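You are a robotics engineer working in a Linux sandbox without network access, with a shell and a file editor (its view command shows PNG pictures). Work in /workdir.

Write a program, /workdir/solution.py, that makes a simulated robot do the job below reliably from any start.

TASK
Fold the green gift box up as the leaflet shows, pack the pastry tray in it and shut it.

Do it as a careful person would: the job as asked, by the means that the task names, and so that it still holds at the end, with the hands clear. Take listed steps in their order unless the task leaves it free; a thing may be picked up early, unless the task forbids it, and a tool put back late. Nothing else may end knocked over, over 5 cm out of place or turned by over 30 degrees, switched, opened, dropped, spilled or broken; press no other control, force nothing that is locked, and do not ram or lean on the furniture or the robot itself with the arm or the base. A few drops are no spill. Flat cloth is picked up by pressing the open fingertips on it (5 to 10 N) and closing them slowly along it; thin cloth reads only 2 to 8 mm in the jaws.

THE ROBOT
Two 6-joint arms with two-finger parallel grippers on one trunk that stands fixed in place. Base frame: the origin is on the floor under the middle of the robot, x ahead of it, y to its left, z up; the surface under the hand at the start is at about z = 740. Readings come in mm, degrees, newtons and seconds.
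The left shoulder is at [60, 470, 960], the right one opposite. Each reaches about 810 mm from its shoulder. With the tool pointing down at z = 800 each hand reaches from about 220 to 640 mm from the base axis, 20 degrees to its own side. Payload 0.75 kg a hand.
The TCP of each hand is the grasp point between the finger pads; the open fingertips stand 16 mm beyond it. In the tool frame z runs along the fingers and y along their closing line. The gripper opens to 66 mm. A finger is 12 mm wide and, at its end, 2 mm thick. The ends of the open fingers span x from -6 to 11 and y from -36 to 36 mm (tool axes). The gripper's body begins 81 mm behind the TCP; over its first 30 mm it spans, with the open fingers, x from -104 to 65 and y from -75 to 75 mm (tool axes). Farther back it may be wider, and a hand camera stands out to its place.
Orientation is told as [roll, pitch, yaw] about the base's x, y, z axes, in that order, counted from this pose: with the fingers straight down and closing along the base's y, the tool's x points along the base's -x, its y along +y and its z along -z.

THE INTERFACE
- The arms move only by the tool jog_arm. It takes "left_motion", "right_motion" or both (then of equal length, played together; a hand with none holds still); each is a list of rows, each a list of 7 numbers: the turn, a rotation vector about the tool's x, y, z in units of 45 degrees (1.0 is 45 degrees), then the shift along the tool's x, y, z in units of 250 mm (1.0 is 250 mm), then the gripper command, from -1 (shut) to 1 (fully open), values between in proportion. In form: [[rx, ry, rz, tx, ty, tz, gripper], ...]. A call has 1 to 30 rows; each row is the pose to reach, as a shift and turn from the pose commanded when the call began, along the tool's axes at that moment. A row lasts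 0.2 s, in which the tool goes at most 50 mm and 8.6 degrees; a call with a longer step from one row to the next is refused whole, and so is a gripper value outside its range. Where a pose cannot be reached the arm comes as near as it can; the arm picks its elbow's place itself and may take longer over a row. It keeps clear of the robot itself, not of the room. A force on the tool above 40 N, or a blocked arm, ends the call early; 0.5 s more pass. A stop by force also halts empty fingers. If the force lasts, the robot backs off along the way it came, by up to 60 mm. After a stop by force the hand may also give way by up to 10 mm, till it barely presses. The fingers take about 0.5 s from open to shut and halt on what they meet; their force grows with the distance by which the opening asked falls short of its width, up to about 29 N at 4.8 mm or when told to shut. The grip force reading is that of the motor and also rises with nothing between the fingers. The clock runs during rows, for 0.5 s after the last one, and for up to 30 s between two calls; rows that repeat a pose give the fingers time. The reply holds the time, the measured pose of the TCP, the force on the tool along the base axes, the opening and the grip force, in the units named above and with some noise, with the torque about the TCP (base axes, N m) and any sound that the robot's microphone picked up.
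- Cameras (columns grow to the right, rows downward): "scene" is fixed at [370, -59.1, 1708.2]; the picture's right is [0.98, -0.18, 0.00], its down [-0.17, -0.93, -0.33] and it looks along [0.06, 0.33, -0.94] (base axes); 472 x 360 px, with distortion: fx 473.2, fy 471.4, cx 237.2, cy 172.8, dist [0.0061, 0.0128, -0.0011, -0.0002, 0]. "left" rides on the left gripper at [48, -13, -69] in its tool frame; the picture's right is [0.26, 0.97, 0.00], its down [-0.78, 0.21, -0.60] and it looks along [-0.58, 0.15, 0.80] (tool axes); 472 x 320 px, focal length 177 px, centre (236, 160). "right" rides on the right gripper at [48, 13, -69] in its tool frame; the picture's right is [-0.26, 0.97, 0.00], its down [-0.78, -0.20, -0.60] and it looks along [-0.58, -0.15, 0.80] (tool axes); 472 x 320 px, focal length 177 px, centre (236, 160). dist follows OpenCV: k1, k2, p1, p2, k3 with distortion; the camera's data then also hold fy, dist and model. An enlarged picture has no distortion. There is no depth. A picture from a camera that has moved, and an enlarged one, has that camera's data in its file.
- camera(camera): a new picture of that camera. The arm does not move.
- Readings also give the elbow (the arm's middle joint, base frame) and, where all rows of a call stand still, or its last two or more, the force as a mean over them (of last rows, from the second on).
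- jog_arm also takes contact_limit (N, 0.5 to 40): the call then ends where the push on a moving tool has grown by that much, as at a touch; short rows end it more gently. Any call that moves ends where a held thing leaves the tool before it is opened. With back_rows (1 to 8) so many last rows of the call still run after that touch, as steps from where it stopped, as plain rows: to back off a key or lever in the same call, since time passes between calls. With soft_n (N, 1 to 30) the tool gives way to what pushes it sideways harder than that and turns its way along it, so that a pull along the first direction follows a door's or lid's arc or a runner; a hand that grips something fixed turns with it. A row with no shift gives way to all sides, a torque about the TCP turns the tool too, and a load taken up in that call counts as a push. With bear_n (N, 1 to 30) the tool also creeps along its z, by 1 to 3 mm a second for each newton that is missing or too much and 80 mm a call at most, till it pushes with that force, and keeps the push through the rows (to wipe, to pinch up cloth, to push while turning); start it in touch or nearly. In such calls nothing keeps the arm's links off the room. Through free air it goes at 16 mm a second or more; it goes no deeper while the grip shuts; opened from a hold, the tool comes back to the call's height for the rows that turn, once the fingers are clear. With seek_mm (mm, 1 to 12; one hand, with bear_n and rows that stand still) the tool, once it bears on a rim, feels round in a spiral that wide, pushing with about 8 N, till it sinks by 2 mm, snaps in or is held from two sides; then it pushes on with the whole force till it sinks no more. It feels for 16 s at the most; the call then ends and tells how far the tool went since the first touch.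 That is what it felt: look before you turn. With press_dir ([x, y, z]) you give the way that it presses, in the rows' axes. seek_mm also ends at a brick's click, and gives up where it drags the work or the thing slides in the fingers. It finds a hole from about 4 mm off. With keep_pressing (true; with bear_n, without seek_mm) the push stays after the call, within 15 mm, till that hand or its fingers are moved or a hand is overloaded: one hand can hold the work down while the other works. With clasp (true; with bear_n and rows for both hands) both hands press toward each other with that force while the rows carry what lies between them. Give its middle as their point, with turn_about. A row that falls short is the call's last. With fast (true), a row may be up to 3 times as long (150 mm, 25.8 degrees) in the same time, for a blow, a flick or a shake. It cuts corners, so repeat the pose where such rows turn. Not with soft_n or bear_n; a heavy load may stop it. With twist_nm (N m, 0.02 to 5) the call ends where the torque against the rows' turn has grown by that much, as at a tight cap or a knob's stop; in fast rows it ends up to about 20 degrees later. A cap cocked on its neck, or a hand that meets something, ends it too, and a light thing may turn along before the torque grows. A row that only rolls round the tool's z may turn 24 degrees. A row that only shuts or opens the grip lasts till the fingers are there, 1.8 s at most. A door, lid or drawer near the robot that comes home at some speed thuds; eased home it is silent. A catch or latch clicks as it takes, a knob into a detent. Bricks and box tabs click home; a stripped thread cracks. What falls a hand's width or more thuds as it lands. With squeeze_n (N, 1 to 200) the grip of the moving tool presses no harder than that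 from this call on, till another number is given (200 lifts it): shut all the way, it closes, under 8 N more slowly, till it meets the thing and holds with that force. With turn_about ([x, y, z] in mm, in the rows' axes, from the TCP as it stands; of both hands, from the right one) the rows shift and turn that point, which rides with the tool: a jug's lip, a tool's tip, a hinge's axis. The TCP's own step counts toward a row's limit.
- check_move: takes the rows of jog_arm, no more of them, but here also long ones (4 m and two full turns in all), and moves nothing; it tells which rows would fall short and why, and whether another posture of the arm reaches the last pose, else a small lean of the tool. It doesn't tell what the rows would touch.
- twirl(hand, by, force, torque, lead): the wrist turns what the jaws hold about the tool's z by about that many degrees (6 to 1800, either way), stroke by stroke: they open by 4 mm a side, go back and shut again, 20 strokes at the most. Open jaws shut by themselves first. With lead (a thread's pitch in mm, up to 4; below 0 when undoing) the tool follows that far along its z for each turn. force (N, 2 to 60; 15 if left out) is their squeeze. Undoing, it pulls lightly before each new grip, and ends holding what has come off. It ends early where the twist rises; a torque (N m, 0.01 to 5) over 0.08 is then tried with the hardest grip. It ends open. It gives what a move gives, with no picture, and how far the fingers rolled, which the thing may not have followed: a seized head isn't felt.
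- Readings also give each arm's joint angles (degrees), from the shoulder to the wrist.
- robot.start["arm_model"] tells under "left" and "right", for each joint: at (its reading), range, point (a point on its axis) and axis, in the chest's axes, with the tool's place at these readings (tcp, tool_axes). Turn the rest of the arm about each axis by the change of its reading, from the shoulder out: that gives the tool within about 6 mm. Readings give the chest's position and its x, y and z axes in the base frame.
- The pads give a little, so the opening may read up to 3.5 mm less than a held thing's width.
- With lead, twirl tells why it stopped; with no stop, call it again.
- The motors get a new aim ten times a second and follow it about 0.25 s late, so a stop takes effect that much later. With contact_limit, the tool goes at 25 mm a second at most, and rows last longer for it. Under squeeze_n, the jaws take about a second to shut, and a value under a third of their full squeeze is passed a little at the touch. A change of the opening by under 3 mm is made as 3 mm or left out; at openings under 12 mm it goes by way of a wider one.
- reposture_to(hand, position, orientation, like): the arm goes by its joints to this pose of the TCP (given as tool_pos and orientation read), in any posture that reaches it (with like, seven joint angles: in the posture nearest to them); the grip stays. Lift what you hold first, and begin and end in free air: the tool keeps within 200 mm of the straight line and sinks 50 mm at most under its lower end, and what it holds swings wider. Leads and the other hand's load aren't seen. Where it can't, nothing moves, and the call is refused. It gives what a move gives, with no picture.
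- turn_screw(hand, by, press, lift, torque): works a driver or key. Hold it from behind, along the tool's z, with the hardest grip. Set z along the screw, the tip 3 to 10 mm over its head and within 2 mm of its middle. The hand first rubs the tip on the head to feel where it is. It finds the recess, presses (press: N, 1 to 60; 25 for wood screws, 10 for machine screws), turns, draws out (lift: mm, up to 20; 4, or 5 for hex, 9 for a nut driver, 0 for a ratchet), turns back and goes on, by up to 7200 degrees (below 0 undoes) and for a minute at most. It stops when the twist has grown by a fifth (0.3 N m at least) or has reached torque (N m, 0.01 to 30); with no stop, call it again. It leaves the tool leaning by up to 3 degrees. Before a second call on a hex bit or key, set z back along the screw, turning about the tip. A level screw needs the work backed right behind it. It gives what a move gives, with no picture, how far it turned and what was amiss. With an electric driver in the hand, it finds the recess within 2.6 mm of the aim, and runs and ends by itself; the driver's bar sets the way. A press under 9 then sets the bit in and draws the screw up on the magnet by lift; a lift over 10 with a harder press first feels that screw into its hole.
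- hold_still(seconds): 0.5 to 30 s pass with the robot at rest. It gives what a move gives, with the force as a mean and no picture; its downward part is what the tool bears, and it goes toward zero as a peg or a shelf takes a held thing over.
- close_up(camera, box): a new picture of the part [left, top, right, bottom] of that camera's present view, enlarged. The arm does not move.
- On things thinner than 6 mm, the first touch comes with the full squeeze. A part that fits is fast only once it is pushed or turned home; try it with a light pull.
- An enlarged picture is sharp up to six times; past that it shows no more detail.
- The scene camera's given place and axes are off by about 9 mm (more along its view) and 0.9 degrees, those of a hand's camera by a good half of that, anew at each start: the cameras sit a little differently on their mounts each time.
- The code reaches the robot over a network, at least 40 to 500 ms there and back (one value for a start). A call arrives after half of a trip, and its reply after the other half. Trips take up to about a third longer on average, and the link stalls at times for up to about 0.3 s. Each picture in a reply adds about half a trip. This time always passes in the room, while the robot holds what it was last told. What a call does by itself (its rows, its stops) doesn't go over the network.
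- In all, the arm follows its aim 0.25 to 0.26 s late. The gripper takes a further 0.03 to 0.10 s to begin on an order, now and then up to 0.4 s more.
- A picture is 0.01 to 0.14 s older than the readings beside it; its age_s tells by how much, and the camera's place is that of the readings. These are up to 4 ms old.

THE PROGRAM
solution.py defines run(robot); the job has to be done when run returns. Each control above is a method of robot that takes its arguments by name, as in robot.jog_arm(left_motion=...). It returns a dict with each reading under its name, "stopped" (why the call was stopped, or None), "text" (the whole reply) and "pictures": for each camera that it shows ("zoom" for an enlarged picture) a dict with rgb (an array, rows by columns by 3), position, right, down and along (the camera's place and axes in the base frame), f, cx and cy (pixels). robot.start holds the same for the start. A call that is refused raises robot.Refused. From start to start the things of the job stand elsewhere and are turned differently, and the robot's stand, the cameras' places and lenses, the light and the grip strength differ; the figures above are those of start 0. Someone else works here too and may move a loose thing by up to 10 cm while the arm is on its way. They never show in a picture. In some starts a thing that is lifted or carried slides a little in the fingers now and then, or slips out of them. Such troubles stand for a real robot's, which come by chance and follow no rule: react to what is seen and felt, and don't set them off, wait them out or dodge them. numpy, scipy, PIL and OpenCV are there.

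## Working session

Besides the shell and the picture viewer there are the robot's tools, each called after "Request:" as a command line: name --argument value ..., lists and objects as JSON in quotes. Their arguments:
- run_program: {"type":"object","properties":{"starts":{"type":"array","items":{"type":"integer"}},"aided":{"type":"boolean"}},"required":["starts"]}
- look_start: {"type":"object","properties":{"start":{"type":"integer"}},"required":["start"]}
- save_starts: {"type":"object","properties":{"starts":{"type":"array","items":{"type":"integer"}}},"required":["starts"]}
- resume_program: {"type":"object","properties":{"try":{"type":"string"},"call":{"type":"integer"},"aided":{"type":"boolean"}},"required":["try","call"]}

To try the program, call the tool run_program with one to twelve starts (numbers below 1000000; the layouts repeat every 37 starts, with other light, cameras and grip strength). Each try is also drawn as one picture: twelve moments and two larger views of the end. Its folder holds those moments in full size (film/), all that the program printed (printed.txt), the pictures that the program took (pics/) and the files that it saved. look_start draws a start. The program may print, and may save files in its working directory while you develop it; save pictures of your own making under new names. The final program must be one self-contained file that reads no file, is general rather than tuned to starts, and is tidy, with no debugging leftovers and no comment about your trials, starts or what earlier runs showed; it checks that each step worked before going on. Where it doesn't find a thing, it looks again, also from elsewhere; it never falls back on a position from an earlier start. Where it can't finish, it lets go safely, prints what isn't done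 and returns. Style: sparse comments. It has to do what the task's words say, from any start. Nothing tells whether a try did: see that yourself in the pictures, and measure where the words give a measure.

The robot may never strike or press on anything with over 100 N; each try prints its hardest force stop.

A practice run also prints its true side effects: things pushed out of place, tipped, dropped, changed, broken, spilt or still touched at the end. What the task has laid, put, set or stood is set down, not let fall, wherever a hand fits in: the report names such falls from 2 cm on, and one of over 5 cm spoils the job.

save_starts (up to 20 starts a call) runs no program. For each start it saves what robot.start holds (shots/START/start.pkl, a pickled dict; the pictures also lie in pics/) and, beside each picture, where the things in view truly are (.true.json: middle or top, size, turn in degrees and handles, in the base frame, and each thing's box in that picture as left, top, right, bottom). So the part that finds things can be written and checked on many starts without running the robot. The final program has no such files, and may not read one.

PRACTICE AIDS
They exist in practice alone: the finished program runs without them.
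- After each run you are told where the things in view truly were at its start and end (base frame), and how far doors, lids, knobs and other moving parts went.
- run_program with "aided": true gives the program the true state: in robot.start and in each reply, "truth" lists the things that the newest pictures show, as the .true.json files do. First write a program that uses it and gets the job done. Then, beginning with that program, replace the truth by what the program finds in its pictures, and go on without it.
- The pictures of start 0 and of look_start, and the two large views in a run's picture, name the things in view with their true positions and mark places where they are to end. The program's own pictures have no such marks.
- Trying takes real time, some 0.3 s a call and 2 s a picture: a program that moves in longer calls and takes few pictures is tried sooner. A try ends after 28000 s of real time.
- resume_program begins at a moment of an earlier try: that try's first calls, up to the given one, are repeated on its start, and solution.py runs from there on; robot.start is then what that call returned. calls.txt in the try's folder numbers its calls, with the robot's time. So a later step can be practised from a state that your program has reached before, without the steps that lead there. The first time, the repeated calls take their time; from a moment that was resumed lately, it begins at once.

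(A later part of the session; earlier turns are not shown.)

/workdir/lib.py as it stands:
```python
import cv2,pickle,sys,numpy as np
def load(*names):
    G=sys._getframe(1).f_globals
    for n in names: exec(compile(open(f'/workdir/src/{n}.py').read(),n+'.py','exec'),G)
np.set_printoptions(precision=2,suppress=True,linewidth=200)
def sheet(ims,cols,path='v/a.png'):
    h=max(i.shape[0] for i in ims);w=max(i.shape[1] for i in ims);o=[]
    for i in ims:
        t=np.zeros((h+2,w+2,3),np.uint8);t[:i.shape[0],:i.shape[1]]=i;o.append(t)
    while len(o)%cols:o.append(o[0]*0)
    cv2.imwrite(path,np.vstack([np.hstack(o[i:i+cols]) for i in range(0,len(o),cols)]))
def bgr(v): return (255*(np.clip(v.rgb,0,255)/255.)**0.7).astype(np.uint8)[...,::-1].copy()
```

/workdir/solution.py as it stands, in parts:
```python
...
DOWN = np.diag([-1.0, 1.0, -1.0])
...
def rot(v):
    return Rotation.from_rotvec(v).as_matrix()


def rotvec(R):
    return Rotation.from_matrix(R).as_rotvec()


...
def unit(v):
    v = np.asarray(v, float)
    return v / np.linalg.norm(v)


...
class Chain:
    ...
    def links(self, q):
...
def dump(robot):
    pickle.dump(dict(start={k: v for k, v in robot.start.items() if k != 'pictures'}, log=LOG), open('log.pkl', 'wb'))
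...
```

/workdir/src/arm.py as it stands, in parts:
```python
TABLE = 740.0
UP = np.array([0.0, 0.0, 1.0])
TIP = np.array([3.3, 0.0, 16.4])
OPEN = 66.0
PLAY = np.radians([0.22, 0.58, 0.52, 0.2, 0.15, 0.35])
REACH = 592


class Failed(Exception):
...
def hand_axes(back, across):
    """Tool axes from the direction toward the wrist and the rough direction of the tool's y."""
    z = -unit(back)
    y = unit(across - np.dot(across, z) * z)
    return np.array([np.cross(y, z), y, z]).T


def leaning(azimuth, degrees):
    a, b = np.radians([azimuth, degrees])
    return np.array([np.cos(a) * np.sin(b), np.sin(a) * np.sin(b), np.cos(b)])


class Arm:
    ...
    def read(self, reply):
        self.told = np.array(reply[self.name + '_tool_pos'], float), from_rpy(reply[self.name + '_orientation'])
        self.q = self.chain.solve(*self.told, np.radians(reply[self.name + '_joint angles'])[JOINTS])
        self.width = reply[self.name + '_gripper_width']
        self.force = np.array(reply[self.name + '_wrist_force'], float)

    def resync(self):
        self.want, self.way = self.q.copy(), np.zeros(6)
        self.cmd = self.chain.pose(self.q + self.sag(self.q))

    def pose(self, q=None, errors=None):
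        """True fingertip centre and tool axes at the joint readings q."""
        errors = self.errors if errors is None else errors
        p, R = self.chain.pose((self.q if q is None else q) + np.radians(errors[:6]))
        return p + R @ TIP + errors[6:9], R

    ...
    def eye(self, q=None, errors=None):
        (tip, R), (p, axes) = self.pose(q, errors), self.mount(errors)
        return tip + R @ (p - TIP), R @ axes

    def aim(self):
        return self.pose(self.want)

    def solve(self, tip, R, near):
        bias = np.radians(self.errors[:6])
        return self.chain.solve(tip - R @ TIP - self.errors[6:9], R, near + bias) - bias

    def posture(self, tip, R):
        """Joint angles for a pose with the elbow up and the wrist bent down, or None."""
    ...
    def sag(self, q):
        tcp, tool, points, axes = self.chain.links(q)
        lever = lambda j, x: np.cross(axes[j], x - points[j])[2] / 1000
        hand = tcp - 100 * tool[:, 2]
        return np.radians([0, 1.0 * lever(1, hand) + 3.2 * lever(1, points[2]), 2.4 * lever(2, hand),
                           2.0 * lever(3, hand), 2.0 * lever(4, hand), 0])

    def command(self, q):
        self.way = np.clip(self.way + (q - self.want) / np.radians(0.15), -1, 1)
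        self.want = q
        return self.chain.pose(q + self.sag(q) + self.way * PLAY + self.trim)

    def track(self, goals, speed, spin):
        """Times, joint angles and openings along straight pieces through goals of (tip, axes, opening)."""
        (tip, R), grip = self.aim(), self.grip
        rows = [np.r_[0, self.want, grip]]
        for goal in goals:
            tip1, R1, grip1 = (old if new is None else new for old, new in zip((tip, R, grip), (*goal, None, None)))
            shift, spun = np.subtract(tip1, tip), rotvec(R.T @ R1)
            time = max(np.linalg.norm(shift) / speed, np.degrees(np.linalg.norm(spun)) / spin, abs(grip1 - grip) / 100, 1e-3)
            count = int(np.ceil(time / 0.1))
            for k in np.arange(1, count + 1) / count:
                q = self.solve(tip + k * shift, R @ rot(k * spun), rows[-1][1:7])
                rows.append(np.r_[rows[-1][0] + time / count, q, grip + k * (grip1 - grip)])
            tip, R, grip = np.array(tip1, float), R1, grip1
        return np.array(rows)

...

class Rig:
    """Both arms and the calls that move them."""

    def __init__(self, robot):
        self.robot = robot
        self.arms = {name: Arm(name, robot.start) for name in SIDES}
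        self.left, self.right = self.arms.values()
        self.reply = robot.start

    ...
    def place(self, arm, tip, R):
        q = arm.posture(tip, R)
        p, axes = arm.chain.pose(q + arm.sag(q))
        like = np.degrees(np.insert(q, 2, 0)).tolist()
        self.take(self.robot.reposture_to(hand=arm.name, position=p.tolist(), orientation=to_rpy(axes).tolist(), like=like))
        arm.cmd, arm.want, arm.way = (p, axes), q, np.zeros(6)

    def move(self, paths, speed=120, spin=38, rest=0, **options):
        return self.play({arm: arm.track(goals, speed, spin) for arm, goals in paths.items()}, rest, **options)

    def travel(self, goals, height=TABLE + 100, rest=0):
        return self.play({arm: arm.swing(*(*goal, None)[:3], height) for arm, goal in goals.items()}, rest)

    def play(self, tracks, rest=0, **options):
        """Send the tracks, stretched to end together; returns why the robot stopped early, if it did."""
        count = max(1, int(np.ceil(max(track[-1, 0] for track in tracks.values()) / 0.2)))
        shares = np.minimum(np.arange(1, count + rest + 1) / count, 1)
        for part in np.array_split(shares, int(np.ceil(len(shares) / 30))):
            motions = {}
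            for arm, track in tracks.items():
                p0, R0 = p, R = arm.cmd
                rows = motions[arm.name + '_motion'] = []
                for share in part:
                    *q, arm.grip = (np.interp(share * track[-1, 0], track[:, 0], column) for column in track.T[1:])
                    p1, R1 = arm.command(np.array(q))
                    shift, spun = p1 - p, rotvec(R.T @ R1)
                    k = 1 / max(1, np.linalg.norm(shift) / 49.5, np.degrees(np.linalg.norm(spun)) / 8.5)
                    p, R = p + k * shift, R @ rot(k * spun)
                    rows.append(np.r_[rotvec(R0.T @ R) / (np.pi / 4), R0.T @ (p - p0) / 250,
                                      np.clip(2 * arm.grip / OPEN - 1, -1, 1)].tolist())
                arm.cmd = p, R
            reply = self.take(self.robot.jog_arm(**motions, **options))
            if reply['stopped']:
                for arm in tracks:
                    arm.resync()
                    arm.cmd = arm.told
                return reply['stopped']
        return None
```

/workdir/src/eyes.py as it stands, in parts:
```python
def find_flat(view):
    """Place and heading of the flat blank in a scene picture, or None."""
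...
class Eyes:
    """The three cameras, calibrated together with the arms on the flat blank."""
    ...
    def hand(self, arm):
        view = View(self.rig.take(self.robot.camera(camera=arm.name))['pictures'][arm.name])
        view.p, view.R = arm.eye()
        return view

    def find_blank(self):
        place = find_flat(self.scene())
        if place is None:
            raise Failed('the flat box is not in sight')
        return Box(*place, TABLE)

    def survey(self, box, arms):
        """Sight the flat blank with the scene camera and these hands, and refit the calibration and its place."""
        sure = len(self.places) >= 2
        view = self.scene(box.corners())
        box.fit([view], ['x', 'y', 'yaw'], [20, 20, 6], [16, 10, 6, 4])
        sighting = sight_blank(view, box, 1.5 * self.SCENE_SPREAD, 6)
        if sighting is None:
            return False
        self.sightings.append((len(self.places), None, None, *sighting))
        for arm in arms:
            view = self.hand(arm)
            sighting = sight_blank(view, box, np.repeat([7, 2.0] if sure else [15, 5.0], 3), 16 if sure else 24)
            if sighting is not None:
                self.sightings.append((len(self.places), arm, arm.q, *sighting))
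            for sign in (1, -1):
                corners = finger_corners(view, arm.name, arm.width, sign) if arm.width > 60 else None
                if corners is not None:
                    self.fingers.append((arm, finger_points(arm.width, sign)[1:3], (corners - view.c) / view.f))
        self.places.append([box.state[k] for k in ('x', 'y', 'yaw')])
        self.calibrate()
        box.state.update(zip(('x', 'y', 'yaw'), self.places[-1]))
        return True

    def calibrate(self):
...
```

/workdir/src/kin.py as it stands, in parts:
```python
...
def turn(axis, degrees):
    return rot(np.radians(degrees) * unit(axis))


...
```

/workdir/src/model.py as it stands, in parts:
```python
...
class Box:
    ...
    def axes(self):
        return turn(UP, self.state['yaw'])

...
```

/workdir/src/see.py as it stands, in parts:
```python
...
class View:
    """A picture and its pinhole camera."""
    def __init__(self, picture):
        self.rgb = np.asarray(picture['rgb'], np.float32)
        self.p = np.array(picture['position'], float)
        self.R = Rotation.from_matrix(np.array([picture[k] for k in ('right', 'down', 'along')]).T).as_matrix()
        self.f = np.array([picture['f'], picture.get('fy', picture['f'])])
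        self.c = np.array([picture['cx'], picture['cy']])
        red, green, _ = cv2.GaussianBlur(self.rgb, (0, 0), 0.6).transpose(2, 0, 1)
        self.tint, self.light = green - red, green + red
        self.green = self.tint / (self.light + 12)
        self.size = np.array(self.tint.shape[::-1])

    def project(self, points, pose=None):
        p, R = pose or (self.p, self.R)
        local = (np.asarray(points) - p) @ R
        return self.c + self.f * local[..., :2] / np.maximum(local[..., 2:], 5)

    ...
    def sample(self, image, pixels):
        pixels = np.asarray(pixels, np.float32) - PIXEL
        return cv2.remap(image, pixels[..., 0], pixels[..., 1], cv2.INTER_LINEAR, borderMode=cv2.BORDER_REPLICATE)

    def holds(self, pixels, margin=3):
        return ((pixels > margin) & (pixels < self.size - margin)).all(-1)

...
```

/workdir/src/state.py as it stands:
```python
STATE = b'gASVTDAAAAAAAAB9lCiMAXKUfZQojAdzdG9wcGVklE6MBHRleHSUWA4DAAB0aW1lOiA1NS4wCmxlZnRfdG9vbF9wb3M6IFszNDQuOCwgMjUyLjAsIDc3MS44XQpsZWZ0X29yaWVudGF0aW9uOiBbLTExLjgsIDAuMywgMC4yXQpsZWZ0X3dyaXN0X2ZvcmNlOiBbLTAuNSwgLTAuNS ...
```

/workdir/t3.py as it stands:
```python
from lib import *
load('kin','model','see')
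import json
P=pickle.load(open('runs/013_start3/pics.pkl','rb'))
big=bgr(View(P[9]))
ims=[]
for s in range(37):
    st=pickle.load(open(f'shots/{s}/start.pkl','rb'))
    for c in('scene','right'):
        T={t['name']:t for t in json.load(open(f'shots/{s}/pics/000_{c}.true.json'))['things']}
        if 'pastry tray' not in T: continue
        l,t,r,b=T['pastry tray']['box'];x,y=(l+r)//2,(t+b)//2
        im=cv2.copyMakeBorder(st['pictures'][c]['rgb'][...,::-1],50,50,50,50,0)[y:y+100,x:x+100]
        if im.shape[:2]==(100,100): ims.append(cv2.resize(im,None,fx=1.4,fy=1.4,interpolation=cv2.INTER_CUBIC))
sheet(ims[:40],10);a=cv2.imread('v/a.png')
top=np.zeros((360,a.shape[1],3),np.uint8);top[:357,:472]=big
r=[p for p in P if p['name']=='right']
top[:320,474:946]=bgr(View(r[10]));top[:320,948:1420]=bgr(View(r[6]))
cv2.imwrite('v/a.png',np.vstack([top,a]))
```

View /workdir/v/a.png

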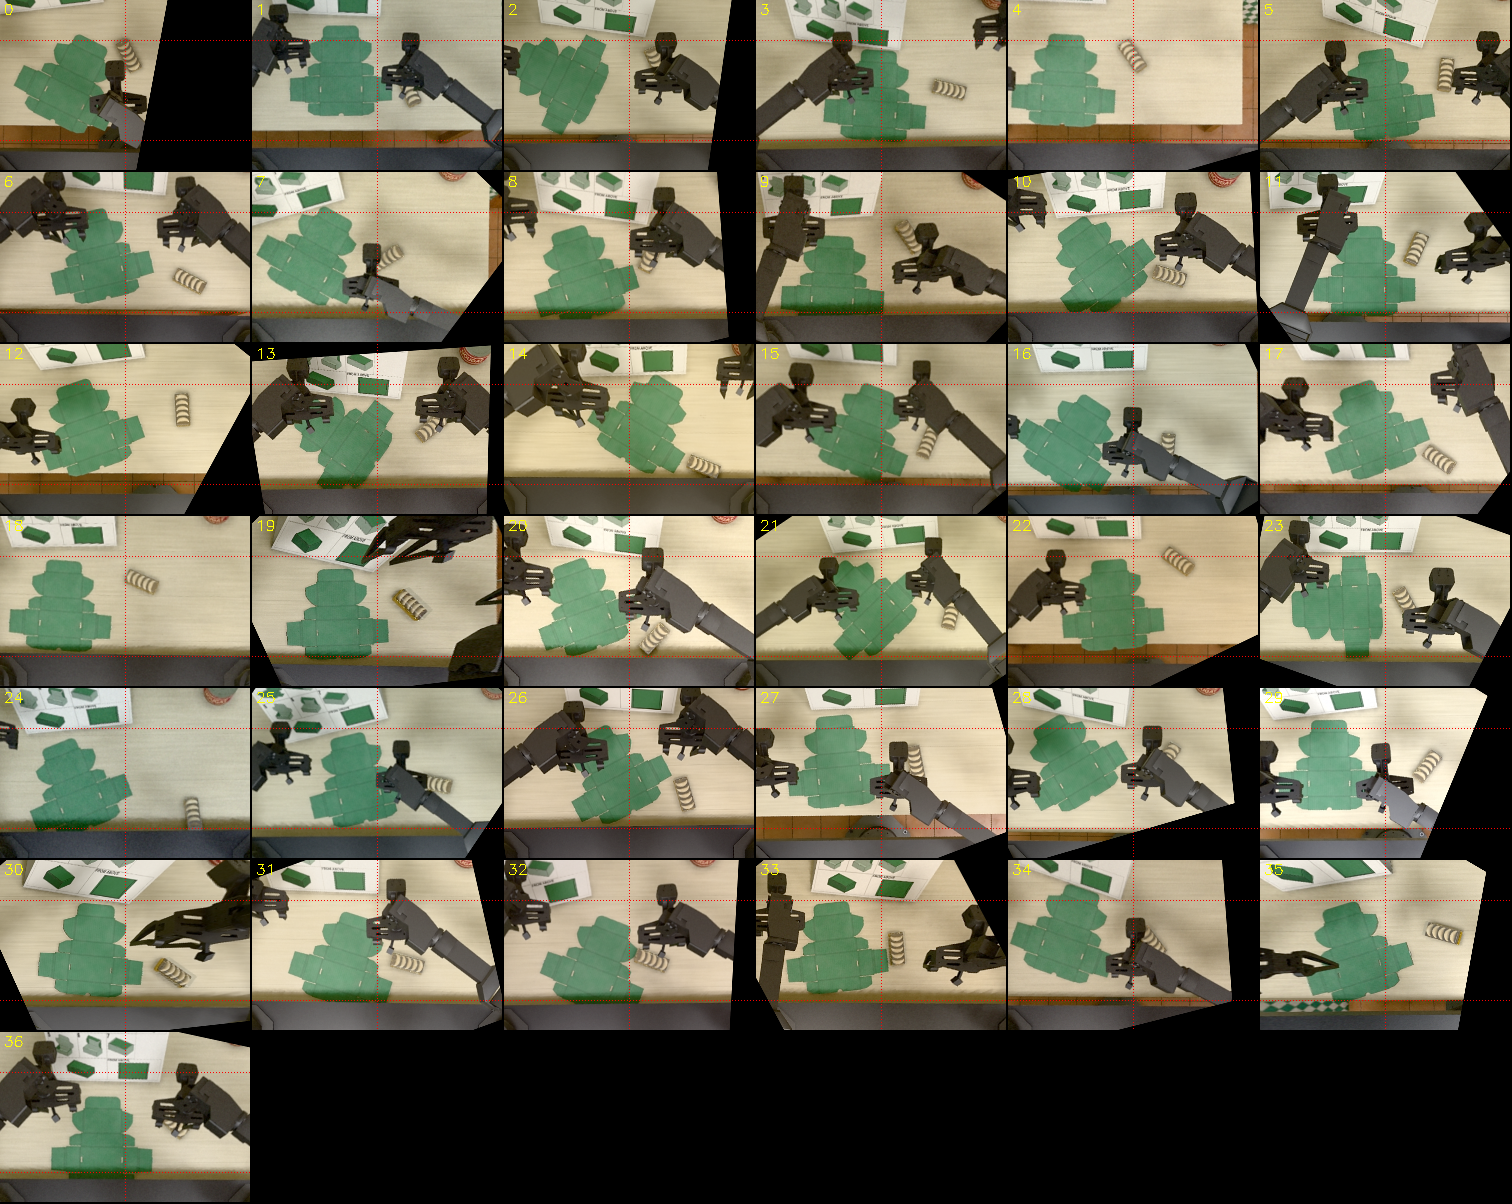

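```bash
cd /workdir && sed -i "s/if 'pastry tray' not in T: continue/if 'box' not in T.get('pastry tray',{}): continue/" t3.py && sed -i 's/^import cv2,pickle,sys,numpy as np/import cv2,pickle,sys,os,numpy as np\nif os.path.exists("v\/a.png"): os.remove("v\/a.png")/' lib.py && python3 t3.py
```

```text
(no output)
```

View /workdir/v/a.png

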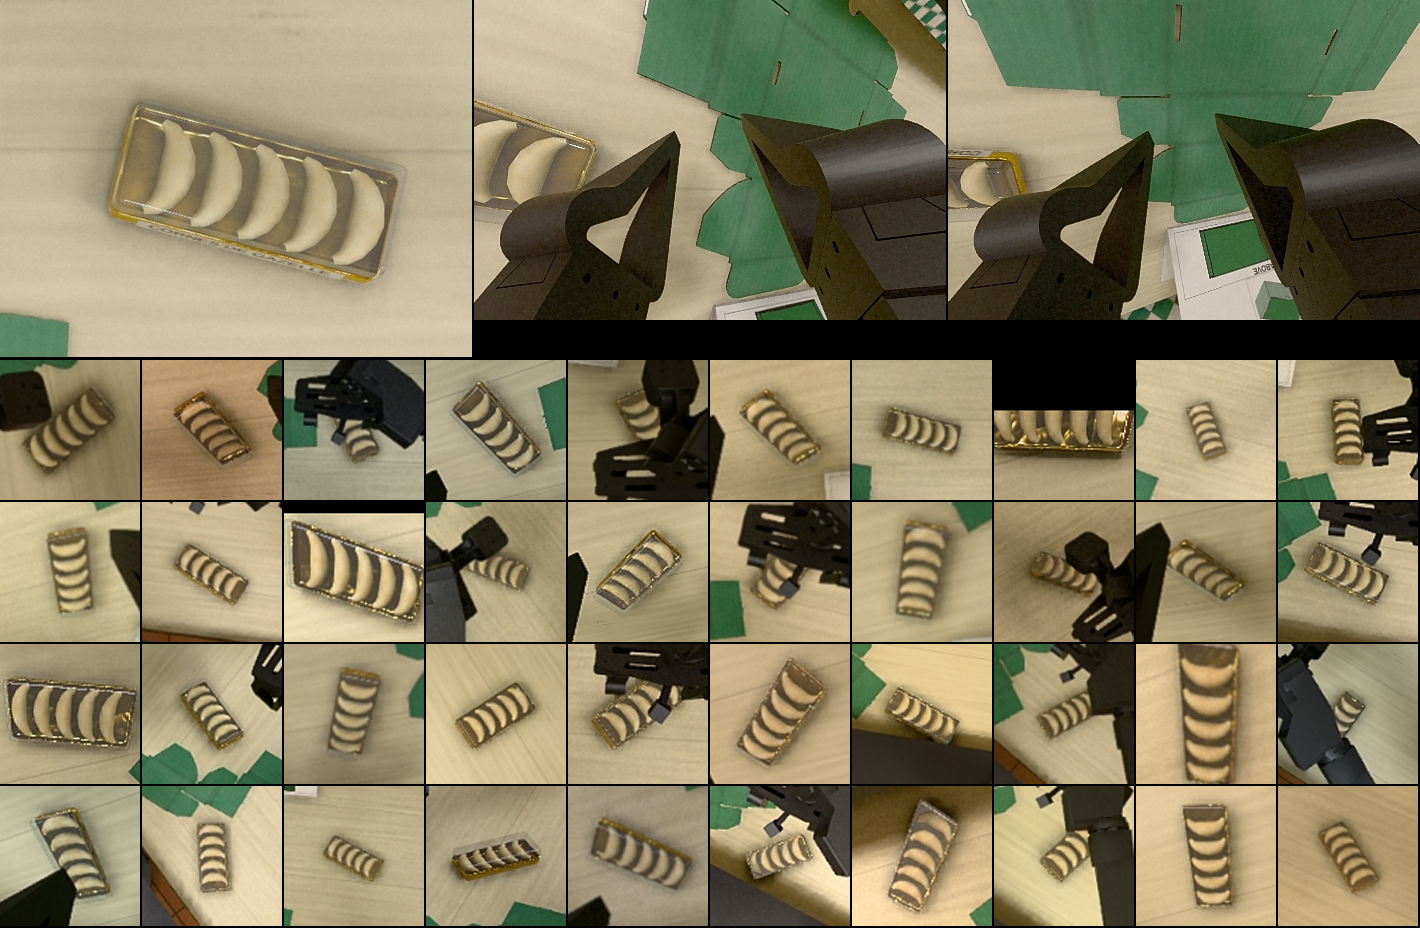

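```bash
cd /workdir && python3 - <<'E'
s=open('src/see.py').read()
s=s.replace("""        red, green, _ = cv2.GaussianBlur(self.rgb, (0, 0), 0.6).transpose(2, 0, 1)
        self.tint, self.light = green - red, green + red
""","""        red, green, _ = cv2.GaussianBlur(self.rgb, (0, 0), 0.6).transpose(2, 0, 1)
        pale = (red > 0.6 * np.percentile(red, 98)) & (red > 0.85 * green) & (red < 1.5 * green)
        if pale.mean() > 0.02:
            red = red * np.median(green[pale] / red[pale]) * 1.1
        self.tint, self.light = green - red, green + red
""")
open('src/see.py','w').write(s)
E
cat > src/tray.py <<'E'
TRAY = np.array([130.0, 55.0, 28.0])


def tray_pattern(yaw, cell):
    """The tray from above: five pale crescents on a dark ground, with some table round it."""
    steps = np.arange(-round(76 / cell), round(76 / cell) + 1) * cell
    a, b, _ = (np.dstack([*np.meshgrid(steps, steps, indexing='ij'), 0 * np.outer(steps, steps)]) @ turn(UP, yaw)).transpose(2, 0, 1)
    soft = lambda depth: np.clip(0.5 + depth / max(cell, 2.5), 0, 1)
    dark = soft(64 - np.abs(a)) * soft(26.5 - np.abs(b))
    for middle in 23.2 * np.arange(-2, 3):
        dark -= soft(7.5 * np.sqrt(np.clip(1 - (b / 25) ** 2, 0, 1)) - np.abs(a - middle - 3 + 0.02 * b ** 2)) * soft(22 - np.abs(b))
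    return (-dark).astype(np.float32), ((np.abs(a) < 71) & (np.abs(b) < 34)).astype(np.float32)


def match_tray(view, low, high, yaws, cell, height):
    x, y = np.meshgrid(*(np.arange(a - 78, b + 78, cell) for a, b in zip(low, high)), indexing='ij')
    pixels = view.project(np.dstack([x, y, np.full_like(x, height)]))
    blur = 0.35 * cell * view.f[0] / np.linalg.norm(view.p - [x.mean(), y.mean(), height])
    shade = np.log(view.sample(cv2.GaussianBlur(view.light, (0, 0), blur), pixels) + 15).astype(np.float32)
    known = view.holds(pixels, 0) & (view.sample(view.green, pixels) < 0.1)
    known &= shade > np.log(0.22 * np.percentile(view.light, 85) + 15)
    known = cv2.erode(known.astype(np.float32), np.ones((3, 3)))
    shade = (shade - shade.mean()) * known
    best = 0, None
    for yaw in yaws:
        pattern, mask = tray_pattern(yaw, cell)
        total = lambda image, shape: cv2.matchTemplate(image, shape, cv2.TM_CCORR)
        n, s, p = total(known, mask) + 1e-3, total(shade, mask), total(known, pattern)
        score = (total(shade, pattern) - s * p / n) / np.sqrt(
            (np.abs(total(shade ** 2, mask) - s * s / n) + 0.004 * n) * (np.abs(total(known, pattern ** 2) - p * p / n) + 1))
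        score *= np.sqrt(np.clip(n / mask.sum(), 0, 1))
        i, j = np.unravel_index(score.argmax(), score.shape)
        if score[i, j] > best[0]:
            best = score[i, j], np.array([x[i + len(mask) // 2, 0], y[0, j + len(mask) // 2], yaw])
    return best


def find_tray(view, low, high, height=TABLE + 11):
    """Middle and heading of the tray within these x and y bounds, or None."""
    score, place = match_tray(view, low, high, range(0, 360, 10), 3.0, height)
    if score < 0.3:
        return None
    score, place = match_tray(view, place[:2] - 5, place[:2] + 5, place[2] + np.arange(-8, 8.1, 1), 1.0, height)
    SCORE.append(score)
    return place if score > 0.45 else None
SCORE=[]
E
cat > t3.py <<'E'
from lib import *
load('kin','model','see','fing','arm','eyes','tray')
import json,time
P=pickle.load(open('runs/013_start3/pics.pkl','rb'))
v=View(P[9]);pl=find_tray(v,[350,-320],[470,-200]);print(pl,SCORE)
st=np.arange(-76,76.1,.5);a,b=np.meshgrid(st,st,indexing='ij');ims=[]
for h in(740,751,768):
    X=np.dstack([a,b,0*a])@turn(UP,pl[2]).T+[pl[0],pl[1],h];ims.append(v.sample(bgr(v),v.project(X)))
pat=tray_pattern(0,.5)[0];ims.append(np.dstack([(255*(1+.7*pat)).clip(0,255).astype(np.uint8)]*3))
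im=ims[1].copy();im[cv2.Canny(ims[3],20,40)>0]=(0,0,255);ims.append(im)
sheet(ims,5)
for s in range(37):
    st=pickle.load(open(f'shots/{s}/start.pkl','rb'));v=View(st['pictures']['scene'])
    T={t['name']:t for c in('scene','left','right') for t in json.load(open(f'shots/{s}/pics/000_{c}.true.json'))['things']}
    p=find_flat(v);b=Box(*p,TABLE);b.fit([v],['x','y','yaw'],[20,20,6],[8,5,3,3])
    off=np.array([b.state['x'],b.state['y']])-T['green gift box']['centre'][:2]
    t=time.time();SCORE.clear();pl=find_tray(v,[170,-450],[680,200])
    if pl is None or 'pastry tray' not in T: print(s,pl,np.round(SCORE,2),end=' | ');continue
    print(s,(pl[:2]-off-T['pastry tray']['centre'][:2]).round(),(pl[2]-T['pastry tray']['yaw']+90)%180-90,np.round(SCORE,2),end=' | ')
print(time.time()-t)
E
python3 t3.py
```

```text
[ 399. -276.  256.] [np.float32(0.6451744)]
0 [-8. -4.] -1.0 [0.61] | 1 None [0.42] | 2 None [0.45] | 3 [ 3. -6.] 1.0 [0.67] | 4 [4. 0.] 0.0 [0.65] | 5 [ 4. -2.] 0.0 [0.7] | 6 [-1.  7.] -1.0 [0.77] | 7 [-7.  1.] 1.0 [0.48] | 8 None [0.36] | 9 [18. 10.] -5.0 [0.45] | 10 [-2. -8.] 0.0 [0.61] | 11 [ 5. -3.] 0.0 [0.65] | 12 [ 4. -1.] -1.0 [0.77] | 13 [ 5. -5.] -1.0 [0.56] | 14 None [0.45] | 15 [-20.   8.] 0.0 [0.54] | 16 None [] | 17 [3. 2.] -1.0 [0.68] | 18 [-4.  5.] 0.0 [0.66] | 19 [-5.  4.] -1.0 [0.65] | 20 None [0.37] | 21 None [0.33] | 22 [3. 4.] 0.0 [0.71] | 23 None [0.38] | 24 None [0.37] | 25 [ 5. 11.] -3.0 [0.51] | 26 [-2. -1.] 1.0 [0.74] | 27 [20.  0.] 1.0 [0.6] | 28 None [] | 29 [ 8. -2.] 0.0 [0.72] | 30 None [0.44] | 31 [-5. -8.] 0.0 [0.66] | 32 [ 1. -7.] 1.0 [0.52] | 33 [-8.  2.] -1.0 [0.63] | 34 None [0.38] | 35 [8. 6.] 0.0 [0.57] | 36 None [0.3] | 0.23995637893676758
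```

View /workdir/v/a.png

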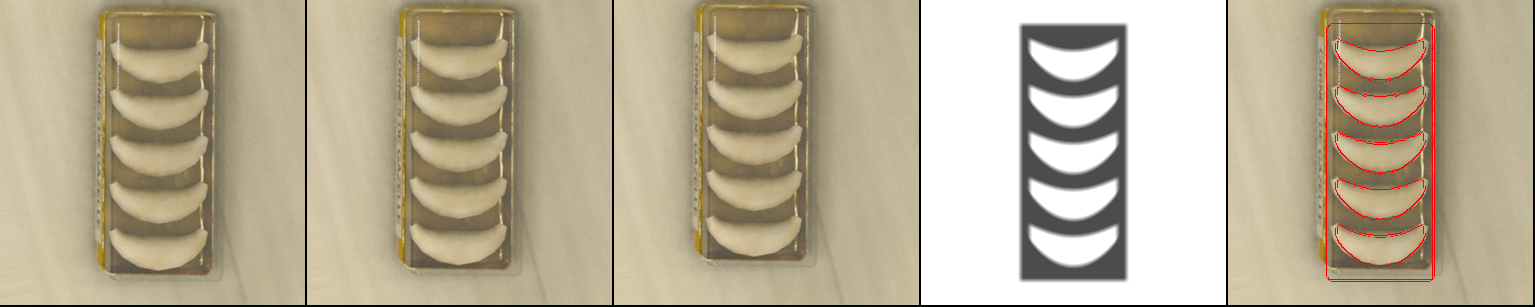

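```bash
cd /workdir && python3 - <<'E'
s=open('src/tray.py').read()
s=s.replace("soft(7.5 * np.sqrt(np.clip(1 - (b / 25) ** 2, 0, 1)) - np.abs(a - middle - 3 + 0.02 * b ** 2)) * soft(22 - np.abs(b))","soft(7.5 - 0.007 * b ** 2 - np.abs(a - middle - 8.5 + 0.017 * b ** 2)) * soft(23.5 - np.abs(b))")
s=s.replace("    return (-dark).astype(np.float32), ((np.abs(a) < 71) & (np.abs(b) < 34)).astype(np.float32)\n","""    mask = ((np.abs(a) < 72) & (np.abs(b) < 35)).astype(np.float32)
    return (mask * (cv2.GaussianBlur(dark, (0, 0), 10 / cell) - dark)).astype(np.float32), mask
""")
s=s.replace("    shade = (shade - shade.mean()) * known\n","""    smooth = lambda image: cv2.GaussianBlur(image, (0, 0), 10 / cell)
    shade = (shade - smooth(shade * known) / (smooth(known) + 1e-4)) * known
""")
s=s.replace("0.004 * n","0.002 * n").replace("TABLE + 11","TABLE + 14")
open('src/tray.py','w').write(s)
E
python3 t3.py
```

```text
[ 399. -269.  256.] [np.float32(0.74370706)]
0 [-3. -2.] -1.0 [0.79] | 1 [-0. -0.] 1.0 [0.52] | 2 [-1.  5.] -2.0 [0.51] | 3 [ 4. -0.] 1.0 [0.79] | 4 [-1. -4.] 0.0 [0.75] | 5 [-3. -1.] -1.0 [0.76] | 6 [-4.  3.] -1.0 [0.83] | 7 [-4. -3.] 0.0 [0.64] | 8 None [0.44] | 9 [2. 1.] -4.0 [0.58] | 10 [-1. -2.] 0.0 [0.73] | 11 [-1.  1.] 0.0 [0.8] | 12 [-3. -1.] -1.0 [0.83] | 13 [ 1. -0.] 0.0 [0.63] | 14 [-3.  2.] 0.0 [0.67] | 15 [-5.  1.] 0.0 [0.69] | 16 [2. 0.] 1.0 [0.49] | 17 [-1. -3.] -1.0 [0.77] | 18 [-7. -1.] -1.0 [0.77] | 19 [-9.  4.] -1.0 [0.73] | 20 [-1.  2.] -3.0 [0.65] | 21 [ 0. -1.] 2.0 [0.61] | 22 [-2.  0.] 0.0 [0.79] | 23 [-3.  0.] 1.0 [0.55] | 24 [25.  0.] 1.0 [0.64] | 25 [2. 6.] -2.0 [0.61] | 26 [3. 1.] 1.0 [0.84] | 27 [ 3. -2.] 1.0 [0.75] | 28 None [0.4] | 29 [3. 2.] 0.0 [0.79] | 30 [-2. -5.] -1.0 [0.63] | 31 [-5. -2.] -1.0 [0.77] | 32 [ 3. -2.] 1.0 [0.66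] | 33 [-3.  4.] -1.0 [0.79] | 34 [-2. -4.] 1.0 [0.57] | 35 [ 6. -2.] 0.0 [0.73] | 36 None [0.37] | 0.24627685546875
```

```bash
cd /workdir && python3 - <<'E'
s=open('src/tray.py').read()
s=s.replace("    SCORE.append(score)\n","    out('   tray', place, score)\n").replace("SCORE=[]\n","")
open('src/tray.py','w').write(s)
s=open('src/arm.py').read()
s=s.replace("REACH = 592\n","STIFFNESS = np.array([70, 260, 230, 78, 37, 10.0])\nREACH = 592\n")
s=s.replace("        self.want, self.way = self.q.copy(), np.zeros(6)\n","        self.want, self.way, self.push = self.q.copy(), np.zeros(6), np.zeros(3)\n")
s=s.replace("""        return self.chain.pose(q + self.sag(q) + self.way * PLAY + self.trim)
""","""        tcp, tool, points, axes = self.chain.links(q)
        strain = np.cross(axes, tcp + tool @ TIP - points) @ self.push / 1000 / STIFFNESS
        return self.chain.pose(q + self.sag(q) + self.way * PLAY + self.trim + strain)
""")
a=s.index("    def track(");b=s.index("class Rig")
s=s[:a]+'''    def track(self, goals, speed, spin, row=None):
        """Rows of time, joint angles, opening and push, straight through goals of (tip, axes, opening, push)."""
        rows = [np.r_[0, self.want, self.grip, self.push] if row is None else row]
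        tip, R = self.pose(rows[0][1:7])
        for goal in goals:
            old = tip, R, rows[-1][7], rows[-1][8:]
            tip1, R1, grip, push = (a if b is None else b for a, b in zip(old, (*goal, None, None, None)))
            shift, spun, extras = np.subtract(tip1, tip), rotvec(R.T @ R1), rows[-1][7:]
            change = np.r_[grip, push] - extras
            time = max(np.linalg.norm(shift) / speed, np.degrees(np.linalg.norm(spun)) / spin,
                       abs(change[0]) / 100, np.linalg.norm(change[1:]) / 15, 1e-3)
            count = int(np.ceil(time / 0.1))
            for k in np.arange(1, count + 1) / count:
                q = self.solve(tip + k * shift, R @ rot(k * spun), rows[-1][1:7])
                rows.append(np.r_[rows[-1][0] + time / count, q, extras + k * change])
            tip, R = np.array(tip1, float), R1
        return np.array(rows)

    def swing(self, tip, R, grip, height):
        """Like track: up to a clear height, over by the joints, and down to the pose."""
        start, above = self.aim()[0], np.r_[tip[:2], max(tip[2], height)]
        goal = self.posture(above, R)
        if goal is None:
            raise Failed(f'the {self.name} hand cannot reach {np.round(tip)}')
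        rows = list(self.track([(np.r_[start[:2], max(start[2], height)], None, None, np.zeros(3))], 150, 40))
        first, last = rows[-1][1:], np.r_[goal, self.grip if grip is None else grip, 0, 0, 0]
        floor = min(max(start[2], height), above[2])
        for k in np.linspace(0, 1, 25)[1:]:
            row = first + k * (last - first)
            (p, A), (p0, A0) = self.pose(row[:6]), self.pose(rows[-1][1:7])
            if p[2] < floor:
                p = np.r_[p[:2], floor]
                row[:6] = self.solve(p, A, row[:6])
            time = max(np.linalg.norm(p - p0) / 210, np.degrees(np.linalg.norm(rotvec(A0.T @ A))) / 39,
                       np.degrees(np.abs(row[:6] - rows[-1][1:7]).max()) / 70, 1e-3)
            rows.append(np.r_[rows[-1][0] + time, row])
        return np.vstack([rows, self.track([(tip,)], 130, 40, rows[-1])[1:]])


'''+s[b:]
s=s.replace("""                    *q, arm.grip = (np.interp(share * track[-1, 0], track[:, 0], column) for column in track.T[1:])
                    p1, R1 = arm.command(np.array(q))
""","""                    row = np.array([np.interp(share * track[-1, 0], track[:, 0], column) for column in track.T])
                    arm.grip, arm.push = row[7], row[8:]
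                    p1, R1 = arm.command(row[1:7])
""")
s=s.replace("arm.cmd, arm.want, arm.way = (p, axes), q, np.zeros(6)","arm.cmd, arm.want, arm.way, arm.push = (p, axes), q, np.zeros(6), np.zeros(3)")
open('src/arm.py','w').write(s)
s=open('src/eyes.py').read()
s=s.replace("[15, 5.0]","[20, 5.0]")
open('src/eyes.py','w').write(s)
E
cat > src/job.py <<'E'
FREE = np.zeros(3)
X, Y = np.eye(3)[:2]
TRAY_STAND = np.array([480.0, -330.0, 90.0])


def point(x, y, height):
    return np.array([x, y, TABLE + height])


class Job:
    def __init__(self, robot):
        self.robot, self.rig = robot, Rig(robot)
        self.left, self.right = self.rig.left, self.rig.right
        self.eyes = Eyes(self.rig)
        self.box = self.tray = None

    def rest_pose(self, arm):
        return point(330, 430 * arm.side, 230), DOWN

    def withdraw(self, *arms):
        self.rig.travel({arm: (*self.rest_pose(arm), OPEN) for arm in arms}, TABLE + 130)

    def look_round(self):
        for arm in (self.left, self.right):
            self.rig.place(arm, *self.rest_pose(arm))
        self.box = self.eyes.find_blank()
        self.survey([((400, 250, 340), 0), ((270, 290, 270), 75)])

    def survey(self, stations):
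        """Look at the flat blank with both hands from these wrist places and rolls, and calibrate."""
        for (x, y, height), roll in stations:
            goals = {}
            for arm in (self.left, self.right):
                wrist = point(x, y * arm.side, height)
                back = unit(wrist - self.box.at(30, 0, 0) - 90 * arm.side * Y)
                goals[arm] = wrist - 216 * back, hand_axes(back, turn(UP, -roll * arm.side) @ Y), OPEN
            self.rig.travel(goals, rest=2)
            if not self.eyes.survey(self.box, list(goals)):
                self.withdraw(*goals)
                self.box = self.eyes.find_blank()
            say(self, 'survey', *goals)
            out('     n', len(self.eyes.sightings), len(self.eyes.fingers), 'misfit', np.abs(self.eyes.misfit).max(), self.left.errors, self.right.errors, self.eyes.errors)

    def tray_grip(self, place, leans=range(0, 41, 4)):
        """The most upright tool axes with which the right hand can take the tray there."""
        arm, tip = self.right, point(*place[:2], 9)
        toward = np.degrees(np.arctan2(*(arm.shoulder - tip)[1::-1]))
        for lean in leans:
            options = []
            for sign in (1, -1):
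                R = hand_axes(leaning(toward, lean), sign * turn(UP, place[2]) @ Y)
                postures = [arm.posture(tip + 20 * R[:, 0] * (h > 0) + h * UP, R) for h in (0, 110)]
                if all(q is not None for q in postures):
                    options.append((abs(postures[0][5]) + 9 * (tip[0] + 104 * -R[0, 0] < 200), R))
            if options:
                return min(options, key=lambda option: option[0])[1]
        raise Failed('the tray is out of reach')

    def see_tray(self):
        """Bring the open right hand over the tray and find it with that hand's camera."""
        arm = self.right
        for attempt in range(5):
            R = self.tray_grip(self.tray)
            self.rig.travel({arm: (point(*self.tray[:2], 119) + 20 * R[:, 0], R, OPEN)}, rest=2)
            place = find_tray(self.eyes.hand(arm), self.tray[:2] - 110, self.tray[:2] + 110)
            if place is None:
                self.withdraw(arm)
                self.search_tray()
                continue
            moved, self.tray = place - self.tray, place
            if np.hypot(*moved[:2]) < 20 and abs(np.sin(np.radians(moved[2]))) < 0.2:
                return
        raise Failed('the tray could not be seen closely')

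    def search_tray(self):
        bounds = [180, -520], [700, 250]
        self.tray = find_tray(self.eyes.scene(), *bounds)
        for x, y in (400, -330), (480, -150), (330, -150):
            if self.tray is None:
                self.rig.travel({self.right: (point(x, y, 200), DOWN, OPEN)}, TABLE + 200, rest=2)
                self.tray = find_tray(self.eyes.hand(self.right), *bounds)
        if self.tray is None:
            raise Failed('the tray is not in sight')

    def pick_tray(self):
        arm = self.right
        for attempt in range(4):
            self.see_tray()
            R, tip = self.tray_grip(self.tray), point(*self.tray[:2], 0)
            tip[2] += 8 + 27 * abs(R[2, 1])
            self.rig.move({arm: [(tip - 55 * R[:, 2], R), (tip - 35 * R[:, 2],)]}, rest=1)
            say(self, 'above tray', arm)
            if not self.rig.move({arm: [(tip,)]}, speed=60, rest=1) and arm.pose()[0][2] < tip[2] + 9:
                say(self, 'at tray', arm)
                arm.grip = 0
                self.rig.move({arm: [(tip,)]}, rest=5, squeeze_n=6)
                say(self, 'gripped', arm)
                if 47 < arm.width < 60:
                    self.rig.move({arm: [(tip + 45 * UP,)]}, speed=70)
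                    say(self, 'lifted', arm)
                    if arm.width > 47:
                        return
            self.rig.move({arm: [(None, None, OPEN), (arm.aim()[0] + 60 * UP,)]}, squeeze_n=200)
        raise Failed('the tray could not be picked up')

    def clear_tray(self):
        """Stand the tray beside the room that the folding needs."""
        arm = self.right
        self.withdraw(self.left, arm)
        self.search_tray()
        if self.tray[0] > 450 and self.tray[1] < -310:
            return
        self.pick_tray()
        R, tip = self.tray_grip(TRAY_STAND), point(*TRAY_STAND[:2], 8)
        self.rig.travel({arm: (tip + 15 * UP, R)}, TABLE + 55)
        self.rig.move({arm: [(tip - 1.5 * UP,)]}, speed=30, rest=1)
        say(self, 'set down', arm)
        self.rig.move({arm: [(None, None, OPEN)]}, rest=2, squeeze_n=200)
        self.rig.move({arm: [(tip + 70 * UP,)]})
        self.tray = TRAY_STAND.copy()

    def slide_path(self, goal):
        """Places of the box on its way to the goal, never farther back than it lies now or will lie there."""
        start = np.array([self.box.state[k] for k in ('x', 'y', 'yaw')])
        corners = (self.box.corners() - self.box.at(0, 0, 0)) @ self.box.axes()
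        depth = lambda yaw: (corners @ turn(UP, yaw)[0]).max()
        limit = max(start[0] + depth(start[2]), goal[0] + depth(goal[2]))
        path = np.linspace(start, goal, 2 + int(abs(goal[2] - start[2]) / 6))
        path[:, 0] = [min(x, limit - depth(yaw)) for x, _, yaw in path]
        return path

    def slide_plan(self, path, arms, holds):
        """The hand and its poses along the path, for the hold that keeps it farthest from its limits."""
        best = -np.inf, None
        for arm in arms:
            for u, v, azimuth, lean in holds:
                R = hand_axes(leaning(azimuth, lean), turn(UP, azimuth) @ Y)
                for flip in (np.eye(3), turn(UP, 180)):
                    poses = [(point(x, y, CARD) + turn(UP, yaw) @ [u, v, 0], turn(UP, yaw) @ R @ flip) for x, y, yaw in path]
                    wrists = np.array([tip - 216 * axes[:, 2] for tip, axes in poses])
                    rear = min((tip + axes @ corner)[0] for tip, axes in poses for corner in BODY)
                    score = (min(570 - np.linalg.norm(wrists - arm.shoulder, axis=1).max(), 0) + min(rear - 180, 0)
                             - 0.1 * np.hypot(u, v) - 0.2 * lean)
                    if score > best[0]:
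                        postures = [arm.posture(*pose) for pose in poses[::3] + poses[-1:] + [(poses[0][0] + 70 * UP, poses[0][1])]]
                        if all(q is not None for q in postures) and np.abs(np.diff(postures[:-1], axis=0)).max() < 1.5:
                            best = score, (arm, poses)
        if best[1] is None:
            raise Failed('the box is out of reach')
        return best[1]

    def slide(self, goal, arms, holds, opening, height):
        """Press two fingertips on the box and slide it to the goal."""
        arm, poses = self.slide_plan(self.slide_path(goal), arms, holds)
        self.rig.travel({arm: (poses[0][0] + 15 * UP, poses[0][1], opening)}, TABLE + height)
        self.rig.move({arm: [poses[0], (None, None, None, -6 * UP)]}, speed=40)
        say(self, 'pressed', arm)
        self.rig.move({arm: poses[1:]}, speed=70, spin=25, rest=1)
        say(self, 'slid', arm)
        self.rig.move({arm: [(None, None, None, FREE), (poses[-1][0] + height * UP,)]})
        self.box.state.update(zip(('x', 'y', 'yaw'), goal))

    def near(self, goal, gap, angle):
        s = self.box.state
        return np.hypot(s['x'] - goal[0], s['y'] - goal[1]) < gap and abs(s['yaw'] - goal[2]) < angle

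    def lay_out(self):
        """Slide the blank between the arms, its front to the right one, and calibrate there."""
        goal = 340, 0, 90
        holds = [(u, v, azimuth, lean) for u in (0, 75) for v in (-45, 0, 45, 110) for azimuth in (0, 90, 180, 270) for lean in (0, 20)]
        for attempt in range(4):
            self.box = self.eyes.find_blank()
            self.box.fit([self.eyes.scene(self.box.corners())], ['x', 'y', 'yaw'], [20, 20, 6], [16, 10, 6, 4, 3])
            say(self, 'blank')
            if self.near(goal, 15, 6):
                return self.survey([((330, 200, 300), 90), ((420, 230, 270), 10), ((290, 260, 230), 120)])
            self.slide(goal, [self.left], holds, 56, 70)
            self.withdraw(self.left)
        raise Failed('the blank could not be laid out')
E
python3 - <<'E'
s=open('/workdir/src/arm.py').read()
s=s.replace("REACH = 592\n","REACH = 592\nBODY = np.array([[x, y * k, z] for k in (1, -1) for x, y, z in [(35, 75, -97), (-35, 75, -97), (62, 20, -85), (-107, 25, -116)]])\n")
open('/workdir/src/arm.py','w').write(s)
E
cat > src/dbg.py <<'E'
import pickle, time, copy, traceback, base64, zlib
np.set_printoptions(precision=1, suppress=True, linewidth=220)
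LOG = []
JOB = []
SHORT = {'right inner wall': 'Ri', 'right outer wall': 'Ro', 'left inner wall': 'Li', 'left outer wall': 'Lo',
         'right front ear': 'RFe', 'right back ear': 'RBe', 'left front ear': 'LFe', 'left back ear': 'LBe', 'front wall': 'F', 'back wall': 'B', 'lid': 'lid',
         'tuck flap': 'tuck', 'left lid wing': 'Lw', 'right lid wing': 'Rw'}
def truth(reply):
    return {t['name'].replace('green gift box ', ''): t for t in reply.get('truth') or []}
def tstr(reply):
    T = truth(reply)
    s = ''
    if 'green gift box' in T:
        b = T['green gift box']; s = 'box %d,%d,%d y%d t%d' % (*b['centre'], b['yaw'] + 90, b['tilt'])
    if 'pastry tray' in T:
        b = T['pastry tray']; s += ' tray %d,%d,%d y%d t%d' % (*b['centre'], b['yaw'], b['tilt'])
    return s + ' ' + ' '.join('%s=%d' % (v, T[k]['now']) for k, v in SHORT.items() if k in T and abs(T[k]['now']) > 0.5)
PLAIN = (np.ndarray, list, tuple, dict, float, int, str, type(None), np.floating)
def snapshot(job):
    keep = lambda o, skip=(): copy.deepcopy({k: v for k, v in vars(o).items() if isinstance(v, PLAIN) and k not in skip})
    return dict(arms={a.name: keep(a) for a in (job.left, job.right)}, job=keep(job), box=job.box and dict(job.box.state),
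                eyes=keep(job.eyes, ('sightings', 'fingers', 'misfit', 'views')))
def TRACE(rig):
    r = rig.reply
    LOG.append(dict(r={k: v for k, v in r.items() if k != 'pictures'}, state=snapshot(JOB[0])))
    extra = [l for l in r['text'].split('\n') if not l.startswith(('left', 'right', 'time', 'chest', 'stop', 'camera', 'picture'))]
    if extra or r['stopped']: out('   !!', (r['stopped'] or '')[:90], [e[:110] for e in extra])
OUT = open('log.txt', 'w')
def out(*a):
    print(*a, file=OUT); OUT.flush()
def bstr(box):
    s = box.state
    short = lambda k: SHORT.get(k.replace('top', 'inner') + ' wall') or SHORT.get(k) or SHORT.get(k + ' flap') or SHORT.get(k.replace('wing', 'lid wing')) or k
    return 'est %.1f,%.1f y%.1f ' % (s['x'], s['y'], s['yaw']) + ' '.join('%s=%.0f' % (short(k), v) for k, v in s.items() if k not in ('x', 'y', 'z', 'yaw') and abs(v) > 0.5)
def say(job, label, *arms):
    rig = job.rig
    if LOG: LOG[-1]['state'] = snapshot(job)
    loc = lambda p: (p - job.box.at(0, 0, 0)) @ job.box.axes()
    out('%5.1f %s' % (rig.reply['time'], label), *['%s%s e%s F%s w%.0f' % (a.name[0], loc(a.pose()[0]), loc(a.pose()[0]) - loc(a.aim()[0]), (a.force @ job.box.axes()).round().astype(int), a.width) for a in arms],
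        '|', tstr(rig.reply) if arms else tstr(rig.reply) + ' | ' + bstr(job.box))
def begin(robot):
    st = pickle.loads(zlib.decompress(base64.b64decode(STATE))) if 'STATE' in globals() else None
    if st:
        for k, v in {**st['start'], **st['r']}.items(): robot.start.setdefault(k, v)
        robot.start['arm_model'] = st['start']['arm_model']
        robot.start['pictures'] = {'scene': dict(st['scene'], rgb=np.zeros((360, 472, 3), np.uint8))}
    job = Job(robot); JOB.append(job)
    if st:
        s = st['state']
        for a in (job.left, job.right): vars(a).update(s['arms'][a.name])
        vars(job).update(s['job']); vars(job.eyes).update(s['eyes'])
        job.box = Box(0, 0, 0, TABLE); job.box.state.update(s['box'])
    return job
def run(robot):
    job = begin(robot)
    try:
        script(job)
    except Exception:
        out(traceback.format_exc()[-900:])
    finally:
        scene = {k: v for k, v in robot.start['pictures']['scene'].items() if k != 'rgb'}
        pickle.dump(dict(start={k: v for k, v in robot.start.items() if k not in ('pictures', 'truth')}, scene=scene, log=LOG), open('log.pkl', 'wb'))
E
cat > res.py <<'E'
import sys,pickle,glob,base64,zlib
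run=glob.glob(f'runs/{sys.argv[1]}*')[0]; D=pickle.load(open(run+'/log.pkl','rb'))
t=float(sys.argv[2]) if len(sys.argv)>2 else 1e9
l=[x for x in D['log'] if x['r']['time']<=t+0.05][-1]
l=dict(l,start=D['start'],scene=D['scene'])
open('src/state.py','w').write('STATE = %r\n'%base64.b64encode(zlib.compress(pickle.dumps(l))))
print(run,l['r']['time'],[x[:60] for x in open(run+'/calls.txt') if abs(float(x.split()[1])-l['r']['time'])<0.3])
E
cat > mk.sh <<'E'
#!/bin/bash
cd /workdir; for f in kin model see fing arm eyes tray job $(ls src | grep -o '^fold[a-z0-9]*') dbg "$@"; do cat src/$f.py; echo; echo; done > solution.py; python3 -m py_compile solution.py
E
cat > src/e.py <<'E'
def script(job):
    job.look_round()
    job.clear_tray()
    job.lay_out()
    say(job, 'laid')
E
./mk.sh e
```

```text
(no output)
```

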